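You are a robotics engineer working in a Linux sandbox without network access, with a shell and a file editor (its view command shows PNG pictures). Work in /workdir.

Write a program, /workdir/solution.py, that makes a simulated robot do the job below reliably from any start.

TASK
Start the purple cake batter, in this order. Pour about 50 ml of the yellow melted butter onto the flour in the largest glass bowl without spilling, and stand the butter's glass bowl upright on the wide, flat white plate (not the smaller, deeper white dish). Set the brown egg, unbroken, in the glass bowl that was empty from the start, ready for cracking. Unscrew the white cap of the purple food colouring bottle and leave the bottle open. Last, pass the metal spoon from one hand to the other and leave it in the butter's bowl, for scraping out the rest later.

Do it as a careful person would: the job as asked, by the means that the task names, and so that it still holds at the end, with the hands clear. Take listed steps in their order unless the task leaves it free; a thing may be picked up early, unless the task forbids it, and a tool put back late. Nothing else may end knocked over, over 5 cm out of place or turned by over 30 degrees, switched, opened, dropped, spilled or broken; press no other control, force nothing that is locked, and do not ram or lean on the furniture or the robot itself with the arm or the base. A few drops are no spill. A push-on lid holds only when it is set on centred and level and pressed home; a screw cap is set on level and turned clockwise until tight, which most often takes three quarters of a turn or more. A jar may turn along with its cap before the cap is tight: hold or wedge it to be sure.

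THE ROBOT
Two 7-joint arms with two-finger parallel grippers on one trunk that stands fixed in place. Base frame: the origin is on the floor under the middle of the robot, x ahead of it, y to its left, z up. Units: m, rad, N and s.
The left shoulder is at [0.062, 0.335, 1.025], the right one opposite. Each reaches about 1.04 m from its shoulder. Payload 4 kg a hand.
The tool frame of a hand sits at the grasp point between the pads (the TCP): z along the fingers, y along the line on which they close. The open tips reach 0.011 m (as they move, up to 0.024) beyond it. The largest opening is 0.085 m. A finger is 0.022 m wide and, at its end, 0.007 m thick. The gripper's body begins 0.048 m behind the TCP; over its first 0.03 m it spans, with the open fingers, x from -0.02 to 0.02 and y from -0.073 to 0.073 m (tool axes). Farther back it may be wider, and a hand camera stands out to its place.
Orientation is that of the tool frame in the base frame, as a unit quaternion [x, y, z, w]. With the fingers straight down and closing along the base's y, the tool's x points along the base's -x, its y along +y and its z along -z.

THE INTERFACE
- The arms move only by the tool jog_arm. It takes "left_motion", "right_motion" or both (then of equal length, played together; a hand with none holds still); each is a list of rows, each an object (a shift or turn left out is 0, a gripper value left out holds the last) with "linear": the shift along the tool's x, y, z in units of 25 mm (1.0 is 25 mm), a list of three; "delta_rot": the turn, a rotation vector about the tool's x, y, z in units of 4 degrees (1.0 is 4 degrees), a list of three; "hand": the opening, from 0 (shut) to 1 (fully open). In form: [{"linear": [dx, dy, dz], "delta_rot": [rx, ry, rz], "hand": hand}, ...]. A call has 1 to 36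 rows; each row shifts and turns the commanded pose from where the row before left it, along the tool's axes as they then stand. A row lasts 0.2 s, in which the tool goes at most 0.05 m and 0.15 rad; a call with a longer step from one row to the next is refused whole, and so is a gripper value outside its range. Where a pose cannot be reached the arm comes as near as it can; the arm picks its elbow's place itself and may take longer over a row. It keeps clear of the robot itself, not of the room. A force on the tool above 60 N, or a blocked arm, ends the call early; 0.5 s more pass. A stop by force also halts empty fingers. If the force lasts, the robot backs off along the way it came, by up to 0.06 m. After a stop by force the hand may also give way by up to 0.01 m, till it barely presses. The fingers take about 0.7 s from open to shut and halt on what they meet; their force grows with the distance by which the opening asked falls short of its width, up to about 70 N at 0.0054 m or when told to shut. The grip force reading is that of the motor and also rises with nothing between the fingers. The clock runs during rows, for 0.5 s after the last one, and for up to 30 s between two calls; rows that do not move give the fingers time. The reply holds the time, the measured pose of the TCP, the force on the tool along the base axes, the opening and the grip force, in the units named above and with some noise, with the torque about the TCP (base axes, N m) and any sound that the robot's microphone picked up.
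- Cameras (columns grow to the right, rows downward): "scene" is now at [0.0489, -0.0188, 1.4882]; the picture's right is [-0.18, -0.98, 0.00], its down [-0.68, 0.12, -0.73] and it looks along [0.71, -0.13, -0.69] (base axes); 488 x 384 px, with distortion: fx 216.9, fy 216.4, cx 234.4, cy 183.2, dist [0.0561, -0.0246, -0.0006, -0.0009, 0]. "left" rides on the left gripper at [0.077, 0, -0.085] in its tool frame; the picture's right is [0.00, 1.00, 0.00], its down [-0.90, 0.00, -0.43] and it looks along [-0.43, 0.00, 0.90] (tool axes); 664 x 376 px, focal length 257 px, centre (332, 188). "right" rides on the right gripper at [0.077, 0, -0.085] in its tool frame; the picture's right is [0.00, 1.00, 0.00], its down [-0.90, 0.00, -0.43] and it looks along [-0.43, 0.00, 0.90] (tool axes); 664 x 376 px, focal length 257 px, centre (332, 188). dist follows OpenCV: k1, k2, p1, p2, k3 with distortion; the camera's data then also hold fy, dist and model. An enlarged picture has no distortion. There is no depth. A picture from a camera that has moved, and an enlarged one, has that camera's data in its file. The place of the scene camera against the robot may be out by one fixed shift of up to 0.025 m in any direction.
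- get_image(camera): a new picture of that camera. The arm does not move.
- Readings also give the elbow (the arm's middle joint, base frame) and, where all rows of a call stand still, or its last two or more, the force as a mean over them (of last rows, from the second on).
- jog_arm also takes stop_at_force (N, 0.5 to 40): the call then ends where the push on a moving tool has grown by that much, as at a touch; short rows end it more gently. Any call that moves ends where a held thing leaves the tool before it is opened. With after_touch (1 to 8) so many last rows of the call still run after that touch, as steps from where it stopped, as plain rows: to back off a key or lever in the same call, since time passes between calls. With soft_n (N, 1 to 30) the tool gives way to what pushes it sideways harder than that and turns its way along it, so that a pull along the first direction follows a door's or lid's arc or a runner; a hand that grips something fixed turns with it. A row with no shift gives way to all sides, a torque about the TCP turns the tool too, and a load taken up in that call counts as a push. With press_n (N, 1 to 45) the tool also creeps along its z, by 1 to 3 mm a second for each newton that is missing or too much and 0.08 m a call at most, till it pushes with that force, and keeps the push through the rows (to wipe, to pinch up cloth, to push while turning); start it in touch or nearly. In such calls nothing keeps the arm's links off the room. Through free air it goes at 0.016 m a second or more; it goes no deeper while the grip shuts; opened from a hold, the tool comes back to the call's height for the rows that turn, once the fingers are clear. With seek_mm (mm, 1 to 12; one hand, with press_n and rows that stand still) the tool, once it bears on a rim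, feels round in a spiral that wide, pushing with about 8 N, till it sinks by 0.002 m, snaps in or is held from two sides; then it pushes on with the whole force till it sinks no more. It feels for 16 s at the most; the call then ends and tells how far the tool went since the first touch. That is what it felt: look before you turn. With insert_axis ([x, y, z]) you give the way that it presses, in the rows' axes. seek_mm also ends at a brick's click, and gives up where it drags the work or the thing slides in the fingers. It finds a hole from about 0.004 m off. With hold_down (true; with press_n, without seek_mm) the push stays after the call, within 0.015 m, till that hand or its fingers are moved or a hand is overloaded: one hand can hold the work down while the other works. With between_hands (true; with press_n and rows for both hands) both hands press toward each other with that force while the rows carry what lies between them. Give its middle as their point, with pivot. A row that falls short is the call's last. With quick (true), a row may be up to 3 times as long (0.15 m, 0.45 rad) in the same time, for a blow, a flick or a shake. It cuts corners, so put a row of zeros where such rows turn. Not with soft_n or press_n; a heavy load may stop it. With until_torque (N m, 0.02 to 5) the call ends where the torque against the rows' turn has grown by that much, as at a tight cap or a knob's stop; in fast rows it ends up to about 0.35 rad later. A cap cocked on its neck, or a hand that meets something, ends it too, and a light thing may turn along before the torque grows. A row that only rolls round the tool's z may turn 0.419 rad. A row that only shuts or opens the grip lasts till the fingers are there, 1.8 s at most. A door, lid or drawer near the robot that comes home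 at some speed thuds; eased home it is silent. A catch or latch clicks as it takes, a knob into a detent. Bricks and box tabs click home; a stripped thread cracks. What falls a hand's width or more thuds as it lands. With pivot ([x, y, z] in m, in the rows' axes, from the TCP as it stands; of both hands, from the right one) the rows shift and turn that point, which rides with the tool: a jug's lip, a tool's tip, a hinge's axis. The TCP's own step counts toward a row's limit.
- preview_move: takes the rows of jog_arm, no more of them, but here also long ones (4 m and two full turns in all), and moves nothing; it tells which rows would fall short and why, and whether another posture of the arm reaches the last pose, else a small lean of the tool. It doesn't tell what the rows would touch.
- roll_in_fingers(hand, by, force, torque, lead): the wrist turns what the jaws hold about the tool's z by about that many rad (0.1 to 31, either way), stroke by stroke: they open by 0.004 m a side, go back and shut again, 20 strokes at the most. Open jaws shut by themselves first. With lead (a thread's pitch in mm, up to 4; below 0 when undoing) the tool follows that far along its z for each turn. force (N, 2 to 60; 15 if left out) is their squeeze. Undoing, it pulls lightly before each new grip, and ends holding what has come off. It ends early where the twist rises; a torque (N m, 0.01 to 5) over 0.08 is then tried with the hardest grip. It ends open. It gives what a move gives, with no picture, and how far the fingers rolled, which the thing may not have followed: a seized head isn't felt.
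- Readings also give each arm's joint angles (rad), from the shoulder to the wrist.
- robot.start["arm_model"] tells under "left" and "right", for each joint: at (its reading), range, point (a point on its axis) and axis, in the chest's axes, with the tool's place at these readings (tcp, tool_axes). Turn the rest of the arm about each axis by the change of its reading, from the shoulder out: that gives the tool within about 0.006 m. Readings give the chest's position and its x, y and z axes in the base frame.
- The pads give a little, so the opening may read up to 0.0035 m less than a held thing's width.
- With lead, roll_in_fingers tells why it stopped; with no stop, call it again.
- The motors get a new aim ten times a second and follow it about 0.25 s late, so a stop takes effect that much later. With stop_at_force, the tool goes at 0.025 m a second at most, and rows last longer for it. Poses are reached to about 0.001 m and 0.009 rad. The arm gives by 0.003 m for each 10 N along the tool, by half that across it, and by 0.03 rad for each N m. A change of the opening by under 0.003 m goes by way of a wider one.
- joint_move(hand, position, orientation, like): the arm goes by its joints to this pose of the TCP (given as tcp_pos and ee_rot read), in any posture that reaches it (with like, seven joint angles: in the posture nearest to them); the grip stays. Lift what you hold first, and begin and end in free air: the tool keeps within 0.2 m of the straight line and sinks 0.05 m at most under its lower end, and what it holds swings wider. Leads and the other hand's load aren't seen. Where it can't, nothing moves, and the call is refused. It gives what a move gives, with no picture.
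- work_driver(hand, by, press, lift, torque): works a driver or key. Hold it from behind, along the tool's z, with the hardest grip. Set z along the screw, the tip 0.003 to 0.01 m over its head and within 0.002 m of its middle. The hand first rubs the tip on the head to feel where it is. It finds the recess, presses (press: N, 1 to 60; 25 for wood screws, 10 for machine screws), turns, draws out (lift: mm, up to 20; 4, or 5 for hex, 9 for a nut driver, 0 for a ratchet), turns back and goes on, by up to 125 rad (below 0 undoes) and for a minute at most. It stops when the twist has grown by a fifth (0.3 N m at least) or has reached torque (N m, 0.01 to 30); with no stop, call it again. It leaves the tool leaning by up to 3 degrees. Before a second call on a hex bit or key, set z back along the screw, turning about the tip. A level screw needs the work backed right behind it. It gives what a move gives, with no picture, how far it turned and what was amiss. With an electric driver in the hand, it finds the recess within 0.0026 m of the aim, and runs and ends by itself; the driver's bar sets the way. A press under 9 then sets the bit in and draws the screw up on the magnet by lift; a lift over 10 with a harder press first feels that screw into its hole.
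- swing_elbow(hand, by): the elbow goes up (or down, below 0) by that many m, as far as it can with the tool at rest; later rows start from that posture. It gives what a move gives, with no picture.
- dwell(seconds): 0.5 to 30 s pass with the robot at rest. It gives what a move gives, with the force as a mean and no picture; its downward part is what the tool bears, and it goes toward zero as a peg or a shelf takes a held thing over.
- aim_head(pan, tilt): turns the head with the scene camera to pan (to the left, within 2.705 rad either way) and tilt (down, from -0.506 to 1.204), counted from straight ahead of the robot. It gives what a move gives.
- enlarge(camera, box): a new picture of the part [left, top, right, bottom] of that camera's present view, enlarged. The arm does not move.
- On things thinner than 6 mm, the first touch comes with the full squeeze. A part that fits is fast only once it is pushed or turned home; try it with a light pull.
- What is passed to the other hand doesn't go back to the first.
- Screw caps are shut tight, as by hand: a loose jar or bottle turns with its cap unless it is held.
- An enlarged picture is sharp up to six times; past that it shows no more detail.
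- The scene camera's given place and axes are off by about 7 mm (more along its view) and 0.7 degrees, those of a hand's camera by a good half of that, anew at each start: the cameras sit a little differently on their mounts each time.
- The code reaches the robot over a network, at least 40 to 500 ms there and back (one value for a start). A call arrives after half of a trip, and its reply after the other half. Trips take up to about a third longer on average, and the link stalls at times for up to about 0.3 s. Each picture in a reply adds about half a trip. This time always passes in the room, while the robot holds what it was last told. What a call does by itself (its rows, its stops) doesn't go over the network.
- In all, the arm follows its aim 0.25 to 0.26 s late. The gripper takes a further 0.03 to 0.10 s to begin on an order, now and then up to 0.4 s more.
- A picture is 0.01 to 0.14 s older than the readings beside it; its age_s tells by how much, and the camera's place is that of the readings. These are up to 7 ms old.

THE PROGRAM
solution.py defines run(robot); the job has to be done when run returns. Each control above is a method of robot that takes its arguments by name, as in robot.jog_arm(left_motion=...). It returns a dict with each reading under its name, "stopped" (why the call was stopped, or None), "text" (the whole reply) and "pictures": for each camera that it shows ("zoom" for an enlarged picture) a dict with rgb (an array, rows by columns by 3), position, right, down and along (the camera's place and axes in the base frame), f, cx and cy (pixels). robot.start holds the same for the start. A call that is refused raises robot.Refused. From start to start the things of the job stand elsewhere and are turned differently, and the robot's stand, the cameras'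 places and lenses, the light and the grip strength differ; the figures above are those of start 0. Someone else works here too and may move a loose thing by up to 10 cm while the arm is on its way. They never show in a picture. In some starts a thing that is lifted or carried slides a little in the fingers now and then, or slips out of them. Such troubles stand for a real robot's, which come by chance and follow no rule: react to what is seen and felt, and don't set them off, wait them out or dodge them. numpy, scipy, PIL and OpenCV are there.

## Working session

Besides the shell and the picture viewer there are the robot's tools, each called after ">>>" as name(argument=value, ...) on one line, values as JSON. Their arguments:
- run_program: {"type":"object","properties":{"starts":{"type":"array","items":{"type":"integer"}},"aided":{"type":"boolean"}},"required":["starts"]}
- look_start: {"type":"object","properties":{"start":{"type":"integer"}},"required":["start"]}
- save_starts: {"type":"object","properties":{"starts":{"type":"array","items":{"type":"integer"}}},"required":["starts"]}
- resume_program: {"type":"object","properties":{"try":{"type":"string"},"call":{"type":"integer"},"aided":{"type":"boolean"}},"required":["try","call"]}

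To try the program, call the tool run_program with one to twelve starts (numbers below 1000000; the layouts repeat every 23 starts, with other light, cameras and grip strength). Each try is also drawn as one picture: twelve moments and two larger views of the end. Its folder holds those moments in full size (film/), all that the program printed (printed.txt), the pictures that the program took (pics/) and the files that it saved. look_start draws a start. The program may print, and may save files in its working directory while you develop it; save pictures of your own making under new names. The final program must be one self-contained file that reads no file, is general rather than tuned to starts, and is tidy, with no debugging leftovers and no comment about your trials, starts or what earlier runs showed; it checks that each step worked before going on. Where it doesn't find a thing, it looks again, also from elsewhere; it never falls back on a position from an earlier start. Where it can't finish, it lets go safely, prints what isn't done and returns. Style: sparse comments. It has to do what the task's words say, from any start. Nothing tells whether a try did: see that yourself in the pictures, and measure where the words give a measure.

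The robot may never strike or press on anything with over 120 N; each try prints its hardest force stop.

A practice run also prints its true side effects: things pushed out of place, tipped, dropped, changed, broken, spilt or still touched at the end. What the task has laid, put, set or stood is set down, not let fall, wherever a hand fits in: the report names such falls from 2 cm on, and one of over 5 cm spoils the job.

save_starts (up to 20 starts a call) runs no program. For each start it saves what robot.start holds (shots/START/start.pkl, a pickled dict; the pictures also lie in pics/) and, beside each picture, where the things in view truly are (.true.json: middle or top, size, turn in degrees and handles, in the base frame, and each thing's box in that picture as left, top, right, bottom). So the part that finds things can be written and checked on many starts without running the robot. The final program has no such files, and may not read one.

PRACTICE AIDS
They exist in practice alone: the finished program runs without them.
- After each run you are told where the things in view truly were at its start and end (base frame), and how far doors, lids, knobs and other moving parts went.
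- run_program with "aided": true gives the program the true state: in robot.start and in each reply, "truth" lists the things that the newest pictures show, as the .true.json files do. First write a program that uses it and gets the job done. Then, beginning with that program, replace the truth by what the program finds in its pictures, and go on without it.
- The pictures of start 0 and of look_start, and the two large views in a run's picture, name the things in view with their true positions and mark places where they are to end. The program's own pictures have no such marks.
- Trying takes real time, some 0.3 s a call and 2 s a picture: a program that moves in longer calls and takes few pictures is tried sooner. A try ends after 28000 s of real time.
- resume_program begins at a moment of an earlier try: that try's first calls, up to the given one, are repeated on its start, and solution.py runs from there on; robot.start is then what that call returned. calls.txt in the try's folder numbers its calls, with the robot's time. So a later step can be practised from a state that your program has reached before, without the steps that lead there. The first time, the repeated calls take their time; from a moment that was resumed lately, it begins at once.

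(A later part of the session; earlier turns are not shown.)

>>> run_program(starts=[92013,92014,92015,92016,92017,92018,92019,92020,92021,92022,92023])

```text
start 92013: the program ran to its end; ended at 299 s after 172 calls; force stops 0; side effects: none; picture: runs/037_start92013/film.png
truly, at the start (base frame, m): glass butter bowl middle [0.793, -0.258, 0.878], turned -97.0 degrees; large glass mixing bowl middle [0.826, -0.041, 0.895], turned -7.0 degrees; side plate middle [0.52, -0.369, 0.86], turned -171.0 degrees; egg middle [0.43, 0.336, 0.878], turned 32.0 degrees; spare glass bowl middle [0.67, 0.386, 0.88], turned 76.0 degrees; food colouring bottle middle [0.601, 0.035, 0.898], turned 58.0 degrees; spoon middle [0.44, 0.001, 0.859], turned 159.0 degrees; bottle cap middle [0.601, 0.035, 0.941], turned 58.0 degrees
truly, at the end (base frame, m): glass butter bowl middle [0.521, -0.371, 0.885], turned -98.0 degrees; large glass mixing bowl middle [0.826, -0.041, 0.895], turned -7.0 degrees; side plate middle [0.52, -0.369, 0.86], turned -171.0 degrees; egg middle [0.66, 0.357, 0.877], turned 15.0 degrees; spare glass bowl middle [0.67, 0.385, 0.88], turned 76.0 degrees; food colouring bottle middle [0.601, 0.036, 0.898], turned 57.0 degrees; spoon middle [0.494, -0.413, 0.907], turned 62.0 degrees
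truly, parts that move: kitchen scale tare button slides from 0 (shut) to 2 (open) mm: -0 at the start, -0 to -0 on the way, -0 at the end; kitchen timer dial turns from 0 (shut) to 355 (open) degrees: 0 at the start, 0 to 0 on the way, 0 at the end; fast button slides from 0 (shut) to 3 (open) mm: -0 at the start, -0 to -0 on the way, -0 at the end; slow button slides from 0 (shut) to 3 (open) mm: -0 at the start, -0 to -0 on the way, -0 at the end
Poured about 53 ml of butter.
All done.

start 92014: the program ran to its end; ended at 365 s after 173 calls; force stops 0; side effects: none; picture: runs/037_start92014/film.png
truly, at the start (base frame, m): glass butter bowl middle [0.751, -0.334, 0.878], turned 14.0 degrees; large glass mixing bowl middle [0.842, -0.073, 0.895], turned 177.0 degrees; side plate middle [0.461, -0.438, 0.86], turned -111.0 degrees; egg middle [0.426, -0.024, 0.878], turned 72.0 degrees; spare glass bowl middle [0.625, 0.301, 0.88], turned 6.0 degrees; food colouring bottle middle [0.653, -0.151, 0.898], turned -20.0 degrees; spoon middle [0.545, 0.055, 0.859], turned 119.0 degrees; bottle cap middle [0.653, -0.151, 0.941], turned -20.0 degrees
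truly, at the end (base frame, m): glass butter bowl middle [0.462, -0.44, 0.885], turned -10.0 degrees; large glass mixing bowl middle [0.842, -0.073, 0.895], turned 177.0 degrees; side plate middle [0.461, -0.438, 0.86], turned -111.0 degrees; egg middle [0.637, 0.272, 0.877], turned 51.0 degrees; spare glass bowl middle [0.625, 0.301, 0.88], turned 6.0 degrees; food colouring bottle middle [0.653, -0.151, 0.898], turned -20.0 degrees; spoon middle [0.429, -0.477, 0.907], turned 46.0 degrees
truly, parts that move: kitchen scale tare button slides from 0 (shut) to 2 (open) mm: -0 at the start, -0 to -0 on the way, -0 at the end; fast button slides from 0 (shut) to 3 (open) mm: -0 at the start, -0 to -0 on the way, -0 at the end; slow button slides from 0 (shut) to 3 (open) mm: -0 at the start, -0 to -0 on the way, -0 at the end; kitchen timer dial turns from 0 (shut) to 355 (open) degrees: 0 at the start, 0 to 0 on the way, 0 at the end
Poured about 47 ml of butter.
All done.

start 92015: the program ran to its end; ended at 342 s after 176 calls; force stops 0; side effects: none; picture: runs/037_start92015/film.png
truly, at the start (base frame, m): glass butter bowl middle [0.799, -0.203, 0.878], turned -76.0 degrees; large glass mixing bowl middle [0.85, 0.001, 0.895], turned -90.0 degrees; side plate middle [0.525, -0.419, 0.86], turned -34.0 degrees; egg middle [0.632, -0.006, 0.878], turned -79.0 degrees; spare glass bowl middle [0.695, 0.186, 0.88], turned 0.0 degrees; food colouring bottle middle [0.576, 0.114, 0.898], turned -113.0 degrees; spoon middle [0.541, -0.055, 0.859], turned -96.0 degrees; bottle cap middle [0.576, 0.114, 0.941], turned -113.0 degrees
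truly, at the end (base frame, m): glass butter bowl middle [0.525, -0.422, 0.885], turned -115.0 degrees; large glass mixing bowl middle [0.85, 0.001, 0.895], turned -90.0 degrees; side plate middle [0.525, -0.419, 0.86], turned -34.0 degrees; egg middle [0.677, 0.211, 0.878], turned -109.0 degrees; spare glass bowl middle [0.695, 0.186, 0.88], turned 0.0 degrees; food colouring bottle middle [0.576, 0.114, 0.898], turned -113.0 degrees; spoon middle [0.497, -0.464, 0.908], turned 62.0 degrees
truly, parts that move: kitchen scale tare button slides from 0 (shut) to 2 (open) mm: -0 at the start, -0 to -0 on the way, -0 at the end; kitchen timer dial turns from 0 (shut) to 355 (open) degrees: 0 at the start, 0 to 0 on the way, 0 at the end
Poured about 48 ml of butter.
All done.

start 92016: the program ran to its end; ended at 313 s after 171 calls; force stops 0; side effects: none; picture: runs/037_start92016/film.png
truly, at the start (base frame, m): glass butter bowl middle [0.787, -0.237, 0.878], turned -16.0 degrees; large glass mixing bowl middle [0.822, 0.028, 0.895], turned 84.0 degrees; side plate middle [0.52, -0.291, 0.86], turned 130.0 degrees; egg middle [0.368, 0.087, 0.878], turned 174.0 degrees; spare glass bowl middle [0.682, 0.385, 0.88], turned -38.0 degrees; food colouring bottle middle [0.593, -0.081, 0.898], turned -108.0 degrees; spoon middle [0.452, 0.242, 0.859], turned 13.0 degrees; bottle cap middle [0.593, -0.081, 0.941], turned -108.0 degrees
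truly, at the end (base frame, m): glass butter bowl middle [0.52, -0.295, 0.885], turned -34.0 degrees; large glass mixing bowl middle [0.822, 0.028, 0.895], turned 84.0 degrees; side plate middle [0.52, -0.291, 0.86], turned 130.0 degrees; egg middle [0.713, 0.39, 0.877], turned 173.0 degrees; spare glass bowl middle [0.682, 0.385, 0.88], turned -38.0 degrees; food colouring bottle middle [0.594, -0.082, 0.898], turned -108.0 degrees; spoon middle [0.497, -0.339, 0.907], turned 65.0 degrees
truly, parts that move: kitchen scale tare button slides from 0 (shut) to 2 (open) mm: -0 at the start, -0 to -0 on the way, -0 at the end; kitchen timer dial turns from 0 (shut) to 355 (open) degrees: 0 at the start, 0 to 0 on the way, 0 at the end; fast button slides from 0 (shut) to 3 (open) mm: -0 at the start, -0 to -0 on the way, -0 at the end; slow button slides from 0 (shut) to 3 (open) mm: -0 at the start, -0 to -0 on the way, -0 at the end
Poured about 47 ml of butter.
All done.

start 92017: the program ran to its end; ended at 329 s after 186 calls; force stops 0; side effects: none; picture: runs/037_start92017/film.png
truly, at the start (base frame, m): glass butter bowl middle [0.801, -0.311, 0.878], turned -107.0 degrees; large glass mixing bowl middle [0.87, 0.006, 0.895], turned -158.0 degrees; side plate middle [0.528, -0.201, 0.86], turned 75.0 degrees; egg middle [0.451, 0.343, 0.878], turned -156.0 degrees; spare glass bowl middle [0.715, 0.43, 0.88], turned -71.0 degrees; food colouring bottle middle [0.694, -0.046, 0.898], turned 84.0 degrees; spoon middle [0.457, 0.073, 0.859], turned 124.0 degrees; bottle cap middle [0.694, -0.046, 0.941], turned 84.0 degrees
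truly, at the end (base frame, m): glass butter bowl middle [0.53, -0.202, 0.885], turned -99.0 degrees; large glass mixing bowl middle [0.87, 0.006, 0.895], turned -158.0 degrees; side plate middle [0.528, -0.201, 0.86], turned 75.0 degrees; egg middle [0.685, 0.437, 0.877], turned -119.0 degrees; spare glass bowl middle [0.714, 0.43, 0.88], turned -71.0 degrees; food colouring bottle middle [0.695, -0.048, 0.898], turned 83.0 degrees; spoon middle [0.505, -0.245, 0.907], turned 62.0 degrees
truly, parts that move: kitchen scale tare button slides from 0 (shut) to 2 (open) mm: -0 at the start, -0 to -0 on the way, -0 at the end; fast button slides from 0 (shut) to 3 (open) mm: -0 at the start, -0 to -0 on the way, -0 at the end; slow button slides from 0 (shut) to 3 (open) mm: -0 at the start, -0 to -0 on the way, -0 at the end; kitchen timer dial turns from 0 (shut) to 355 (open) degrees: 0 at the start, 0 to 0 on the way, 0 at the end
Poured about 54 ml of butter.
All done.

start 92018: the program ran to its end; ended at 325 s after 182 calls; force stops 0; side effects: none; picture: runs/037_start92018/film.png
truly, at the start (base frame, m): glass butter bowl middle [0.698, -0.314, 0.878], turned 86.0 degrees; large glass mixing bowl middle [0.813, -0.074, 0.895], turned 141.0 degrees; side plate middle [0.437, -0.411, 0.86], turned -169.0 degrees; egg middle [0.588, 0.32, 0.878], turned -139.0 degrees; spare glass bowl middle [0.757, 0.362, 0.88], turned 100.0 degrees; food colouring bottle middle [0.458, -0.23, 0.898], turned 130.0 degrees; spoon middle [0.56, 0.066, 0.859], turned 99.0 degrees; bottle cap middle [0.458, -0.23, 0.941], turned 130.0 degrees
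truly, at the end (base frame, m): glass butter bowl middle [0.439, -0.412, 0.885], turned 86.0 degrees; large glass mixing bowl middle [0.813, -0.074, 0.895], turned 141.0 degrees; side plate middle [0.437, -0.411, 0.86], turned -169.0 degrees; egg middle [0.728, 0.351, 0.877], turned -57.0 degrees; spare glass bowl middle [0.757, 0.362, 0.88], turned 101.0 degrees; food colouring bottle middle [0.456, -0.229, 0.898], turned 128.0 degrees; spoon middle [0.412, -0.454, 0.907], turned 62.0 degrees
truly, parts that move: kitchen scale tare button slides from 0 (shut) to 2 (open) mm: -0 at the start, -0 to -0 on the way, -0 at the end; fast button slides from 0 (shut) to 3 (open) mm: -0 at the start, -0 to -0 on the way, -0 at the end; slow button slides from 0 (shut) to 3 (open) mm: -0 at the start, -0 to -0 on the way, -0 at the end; kitchen timer dial turns from 0 (shut) to 355 (open) degrees: 0 at the start, 0 to 0 on the way, 0 at the end
Poured about 49 ml of butter.
Trying to pass the spoon: the spoon slipped out
All done.

start 92019: the program ran to its end; ended at 316 s after 176 calls; force stops 0; side effects: none; picture: runs/037_start92019/film.png
truly, at the start (base frame, m): glass butter bowl middle [0.845, -0.31, 0.878], turned -173.0 degrees; large glass mixing bowl middle [0.67, -0.013, 0.895], turned 87.0 degrees; side plate middle [0.497, -0.334, 0.86], turned -12.0 degrees; egg middle [0.456, 0.417, 0.878], turned 79.0 degrees; spare glass bowl middle [0.652, 0.366, 0.88], turned 76.0 degrees; food colouring bottle middle [0.713, -0.341, 0.898], turned 59.0 degrees; spoon middle [0.464, 0.072, 0.859], turned -128.0 degrees; bottle cap middle [0.713, -0.341, 0.941], turned 59.0 degrees
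truly, at the end (base frame, m): glass butter bowl middle [0.498, -0.33, 0.885], turned -137.0 degrees; large glass mixing bowl middle [0.67, -0.013, 0.895], turned 87.0 degrees; side plate middle [0.497, -0.334, 0.86], turned -12.0 degrees; egg middle [0.662, 0.336, 0.878], turned 62.0 degrees; spare glass bowl middle [0.652, 0.365, 0.88], turned 76.0 degrees; food colouring bottle middle [0.697, -0.34, 0.898], turned 56.0 degrees; spoon middle [0.471, -0.372, 0.907], turned 61.0 degrees; bottle cap middle [0.649, -0.518, 0.858], turned -2.0 degrees
truly, parts that move: kitchen scale tare button slides from 0 (shut) to 2 (open) mm: -0 at the start, -0 to -0 on the way, -0 at the end; fast button slides from 0 (shut) to 3 (open) mm: -0 at the start, -0 to -0 on the way, -0 at the end; slow button slides from 0 (shut) to 3 (open) mm: -0 at the start, -0 to -0 on the way, -0 at the end; kitchen timer dial turns from 0 (shut) to 355 (open) degrees: 0 at the start, 0 to 0 on the way, 0 at the end
Poured about 49 ml of butter.
All done.

start 92020: the program ran to its end; ended at 343 s after 171 calls; force stops 0; side effects: none; picture: runs/037_start92020/film.png
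truly, at the start (base frame, m): glass butter bowl middle [0.781, -0.302, 0.878], turned -75.0 degrees; large glass mixing bowl middle [0.723, -0.031, 0.895], turned 12.0 degrees; side plate middle [0.542, -0.301, 0.86], turned 179.0 degrees; egg middle [0.458, 0.317, 0.878], turned 17.0 degrees; spare glass bowl middle [0.672, 0.359, 0.88], turned 1.0 degrees; food colouring bottle middle [0.539, 0.053, 0.898], turned -166.0 degrees; spoon middle [0.401, -0.073, 0.859], turned -55.0 degrees; bottle cap middle [0.539, 0.053, 0.941], turned -166.0 degrees
truly, at the end (base frame, m): glass butter bowl middle [0.545, -0.305, 0.885], turned -64.0 degrees; large glass mixing bowl middle [0.723, -0.031, 0.895], turned 12.0 degrees; side plate middle [0.542, -0.301, 0.86], turned 179.0 degrees; egg middle [0.66, 0.331, 0.877], turned -2.0 degrees; spare glass bowl middle [0.672, 0.358, 0.88], turned 1.0 degrees; food colouring bottle middle [0.538, 0.054, 0.898], turned -166.0 degrees; spoon middle [0.51, -0.341, 0.907], turned 50.0 degrees; kitchen scale tare button middle [0.669, 0.605, 0.869], slid to -0.0 (shut 0.0, open 0.002)
truly, parts that move: kitchen scale tare button slides from 0 (shut) to 2 (open) mm: -0 at the start, -0 to -0 on the way, -0 at the end; fast button slides from 0 (shut) to 3 (open) mm: -0 at the start, -0 to -0 on the way, -0 at the end; slow button slides from 0 (shut) to 3 (open) mm: -0 at the start, -0 to -0 on the way, -0 at the end; kitchen timer dial turns from 0 (shut) to 355 (open) degrees: 0 at the start, 0 to 0 on the way, 0 at the end
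Poured about 52 ml of butter.
All done.

start 92021: the program ran to its end; ended at 364 s after 171 calls; force stops 0; side effects: none; picture: runs/037_start92021/film.png
truly, at the start (base frame, m): glass butter bowl middle [0.703, -0.231, 0.878], turned 127.0 degrees; large glass mixing bowl middle [0.75, 0.001, 0.895], turned -90.0 degrees; side plate middle [0.442, -0.434, 0.86], turned -12.0 degrees; egg middle [0.381, 0.366, 0.878], turned 115.0 degrees; spare glass bowl middle [0.642, 0.326, 0.88], turned -92.0 degrees; food colouring bottle middle [0.448, -0.1, 0.898], turned 158.0 degrees; spoon middle [0.331, 0.069, 0.859], turned -97.0 degrees; bottle cap middle [0.448, -0.1, 0.941], turned 158.0 degrees
truly, at the end (base frame, m): glass butter bowl middle [0.444, -0.434, 0.885], turned 162.0 degrees; large glass mixing bowl middle [0.75, 0.001, 0.895], turned -90.0 degrees; side plate middle [0.442, -0.434, 0.86], turned -12.0 degrees; egg middle [0.65, 0.318, 0.881], turned 111.0 degrees; spare glass bowl middle [0.642, 0.326, 0.88], turned -92.0 degrees; food colouring bottle middle [0.449, -0.1, 0.898], turned 156.0 degrees; spoon middle [0.407, -0.468, 0.907], turned 47.0 degrees; kitchen scale middle [0.705, 0.66, 0.859], turned -90.0 degrees
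truly, parts that move: kitchen scale tare button slides from 0 (shut) to 2 (open) mm: -0 at the start, -0 to -0 on the way, -0 at the end; fast button slides from 0 (shut) to 3 (open) mm: -0 at the start, -0 to -0 on the way, -0 at the end; slow button slides from 0 (shut) to 3 (open) mm: -0 at the start, -0 to -0 on the way, -0 at the end; kitchen timer dial turns from 0 (shut) to 355 (open) degrees: 0 at the start, 0 to 0 on the way, 0 at the end
Poured about 51 ml of butter.
All done.

start 92022: the program ran to its end; ended at 333 s after 172 calls; force stops 0; side effects: none; picture: runs/037_start92022/film.png
truly, at the start (base frame, m): glass butter bowl middle [0.742, -0.392, 0.878], turned 121.0 degrees; large glass mixing bowl middle [0.738, -0.071, 0.895], turned -6.0 degrees; side plate middle [0.48, -0.462, 0.86], turned 90.0 degrees; egg middle [0.384, 0.227, 0.878], turned -132.0 degrees; spare glass bowl middle [0.664, 0.179, 0.88], turned 76.0 degrees; food colouring bottle middle [0.433, -0.08, 0.898], turned -84.0 degrees; spoon middle [0.52, 0.069, 0.859], turned -100.0 degrees; bottle cap middle [0.433, -0.08, 0.941], turned -84.0 degrees
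truly, at the end (base frame, m): glass butter bowl middle [0.482, -0.455, 0.885], turned 138.0 degrees; large glass mixing bowl middle [0.738, -0.071, 0.895], turned -6.0 degrees; side plate middle [0.48, -0.462, 0.86], turned 90.0 degrees; egg middle [0.636, 0.191, 0.878], turned -111.0 degrees; spare glass bowl middle [0.664, 0.179, 0.88], turned 76.0 degrees; food colouring bottle middle [0.431, -0.081, 0.898], turned -85.0 degrees; spoon middle [0.444, -0.489, 0.908], turned 47.0 degrees
truly, parts that move: kitchen scale tare button slides from 0 (shut) to 2 (open) mm: -0 at the start, -0 to -0 on the way, -0 at the end; fast button slides from 0 (shut) to 3 (open) mm: -0 at the start, -0 to -0 on the way, -0 at the end; slow button slides from 0 (shut) to 3 (open) mm: -0 at the start, -0 to -0 on the way, -0 at the end; kitchen timer dial turns from 0 (shut) to 355 (open) degrees: 0 at the start, 0 to 0 on the way, 0 at the end
Poured about 53 ml of butter.
All done.

start 92023: the program ran to its end; ended at 636 s after 353 calls; force stops 0; side effects: spoon was dropped, not set down; picture: runs/037_start92023/film.png
truly, at the start (base frame, m): glass butter bowl middle [0.72, -0.375, 0.878], turned -65.0 degrees; large glass mixing bowl middle [0.823, -0.092, 0.895], turned 104.0 degrees; side plate middle [0.488, -0.359, 0.86], turned -71.0 degrees; egg middle [0.562, 0.322, 0.878], turned -130.0 degrees; spare glass bowl middle [0.664, 0.166, 0.88], turned 97.0 degrees; food colouring bottle middle [0.543, 0.071, 0.898], turned -150.0 degrees; spoon middle [0.42, -0.106, 0.859], turned 4.0 degrees; bottle cap middle [0.543, 0.071, 0.941], turned -150.0 degrees
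truly, at the end (base frame, m): glass butter bowl middle [0.491, -0.361, 0.885], turned -60.0 degrees; large glass mixing bowl middle [0.823, -0.092, 0.895], turned 104.0 degrees; side plate middle [0.488, -0.359, 0.86], turned -71.0 degrees; egg middle [0.634, 0.158, 0.877], turned -94.0 degrees; spare glass bowl middle [0.664, 0.166, 0.88], turned 97.0 degrees; food colouring bottle middle [0.541, 0.071, 0.898], turned -151.0 degrees; spoon middle [0.336, -0.121, 0.82], turned -15.0 degrees
truly, parts that move: kitchen scale tare button slides from 0 (shut) to 2 (open) mm: -0 at the start, -0 to -0 on the way, -0 at the end; fast button slides from 0 (shut) to 3 (open) mm: -0 at the start, -0 to -0 on the way, -0 at the end; slow button slides from 0 (shut) to 3 (open) mm: -0 at the start, -0 to -0 on the way, -0 at the end; kitchen timer dial turns from 0 (shut) to 355 (open) degrees: 0 at the start, 0 to 0 on the way, 0 at the end
Poured about 50 ml of butter.
Trying to pass the spoon: the left hand did not arrive: stopped in row 8 (left hand): the held thing left the tool; the commanded pose is now the measured one
Trying to pass the spoon: the spoon could not be reached
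Trying to pass the spoon: the spoon could not be reached
Trying to pass the spoon: the spoon could not be reached
Trying to pass the spoon: the spoon could not be reached
Trying to pass the spoon: the left hand missed the spoon
Not done: pass the spoon; leave the spoon in the butter's bowl
```

View /workdir/runs/037_start92023/film.png

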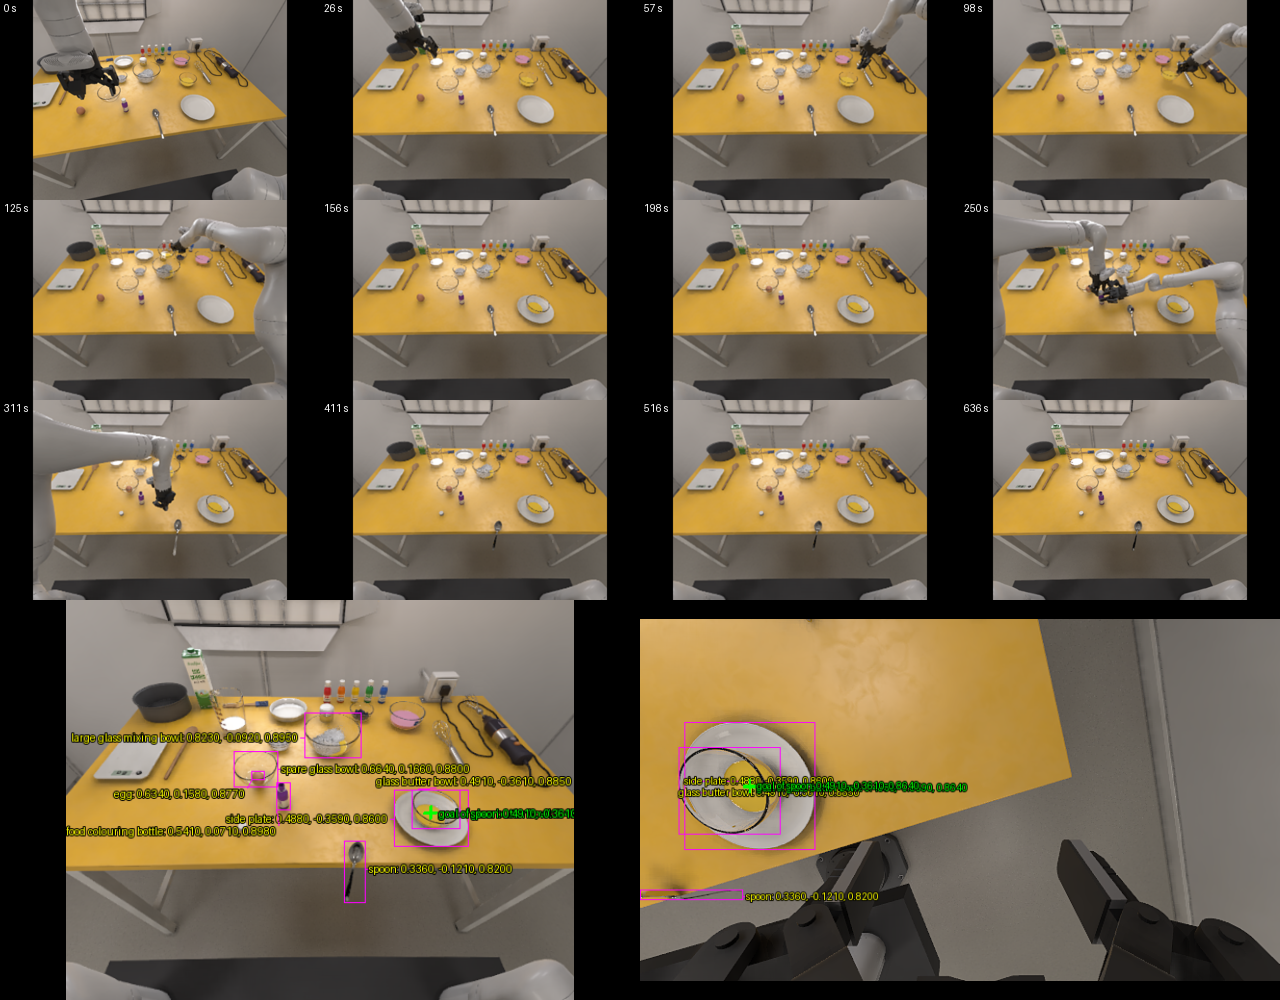

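```bash
cd /workdir && sed -n 135,215p runs/037_start92023/calls.txt | cut -c1-170; ls runs/037_start92023/pics | grep png | tail -75 | tr '\n' ' '; ls dev/src; wc -l dev/src/*
```

```text
135 294.9 s get_image
136 297.2 s jog_arm
137 297.6 s get_image
138 299.0 s jog_arm
139 302.3 s jog_arm
140 302.7 s get_image
141 304.7 s jog_arm
142 306.6 s jog_arm
143 308.1 s jog_arm
144 311.3 s jog_arm
145 312.8 s jog_arm
146 314.8 s jog_arm
147 316.3 s jog_arm
148 317.6 s jog_arm
149 318.0 s enlarge
150 321.1 s jog_arm
151 321.5 s get_image
152 322.1 s enlarge
153 323.6 s jog_arm
154 324.0 s get_image
155 324.6 s enlarge
156 330.6 s jog_arm
157 330.9 s enlarge
158 337.5 s jog_arm
159 337.9 s get_image
160 338.5 s enlarge
161 340.7 s jog_arm
162 341.1 s get_image
163 341.8 s enlarge
164 347.8 s jog_arm
165 348.2 s enlarge
166 353.9 s jog_arm
167 355.0 s jog_arm
168 355.4 s get_image
169 356.0 s enlarge
170 357.5 s jog_arm
171 357.9 s get_image
172 358.5 s enlarge
173 360.1 s jog_arm
174 360.5 s get_image
175 361.1 s enlarge
176 362.6 s jog_arm
177 362.9 s get_image
178 363.6 s enlarge
179 365.1 s jog_arm
180 365.5 s get_image
181 366.1 s enlarge
182 368.4 s jog_arm
183 368.8 s get_image
184 369.4 s enlarge
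185 371.4 s jog_arm
186 372.7 s jog_arm
187 374.8 s jog_arm
188 376.1 s jog_arm
189 377.6 s jog_arm
190 377.9 s enlarge
191 379.8 s jog_arm
192 380.2 s get_image
193 380.9 s enlarge
194 382.3 s jog_arm
195 382.6 s get_image
196 383.3 s enlarge
197 389.4 s jog_arm
198 389.7 s enlarge
199 395.5 s jog_arm
200 396.6 s jog_arm
201 397.0 s get_image
202 397.6 s enlarge
203 399.1 s jog_arm
204 399.4 s get_image
205 400.1 s enlarge
206 401.6 s jog_arm
207 402.0 s get_image
208 402.6 s enlarge
209 404.1 s jog_arm
210 404.4 s get_image
211 405.1 s enlarge
212 410.9 s jog_arm
213 411.3 s enlarge
214 417.2 s jog_arm
215 417.6 s get_image
247_zoom.png 250_zoom.png 252_left.png 253_zoom.png 255_left.png 256_zoom.png 258_zoom.png 259_zoom.png 260_zoom.png 261_zoom.png 264_left.png 265_zoom.png 267_left.png 268_zoom.png 274_zoom.png 276_left.png 277_zoom.png 279_left.png 280_zoom.png 282_left.png 283_zoom.png 286_left.png 287_zoom.png 289_left.png 290_zoom.png 294_zoom.png 297_left.png 298_zoom.png 300_left.png 301_zoom.png 304_left.png 305_zoom.png 307_zoom.png 309_left.png 310_zoom.png 312_left.png 313_zoom.png 316_zoom.png 317_zoom.png 318_zoom.png 319_zoom.png 322_left.png 323_zoom.png 329_zoom.png 331_left.png 332_zoom.png 334_left.png 335_zoom.png 337_left.png 338_zoom.png 340_left.png 341_zoom.png 344_left.png 345_zoom.png 347_zoom.png 350_left.png 351_zoom.png 353_left.png 354_zoom.png 356_zoom.png 360_left.png 361_zoom.png 363_left.png 364_zoom.png 366_left.png 367_zoom.png 373_zoom.png 374_left.png 378_zoom.png 382_left.png 383_zoom.png 385_left.png 386_zoom.png 389_left.png 390_zoom.png a_geom.py
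b_rig.py
c_view.py
d_things.py
e_bench.py
f_job.py
  220 dev/src/a_geom.py
  115 dev/src/b_rig.py
  249 dev/src/c_view.py
  326 dev/src/d_things.py
  277 dev/src/e_bench.py
  672 dev/src/f_job.py
 1859 total
```

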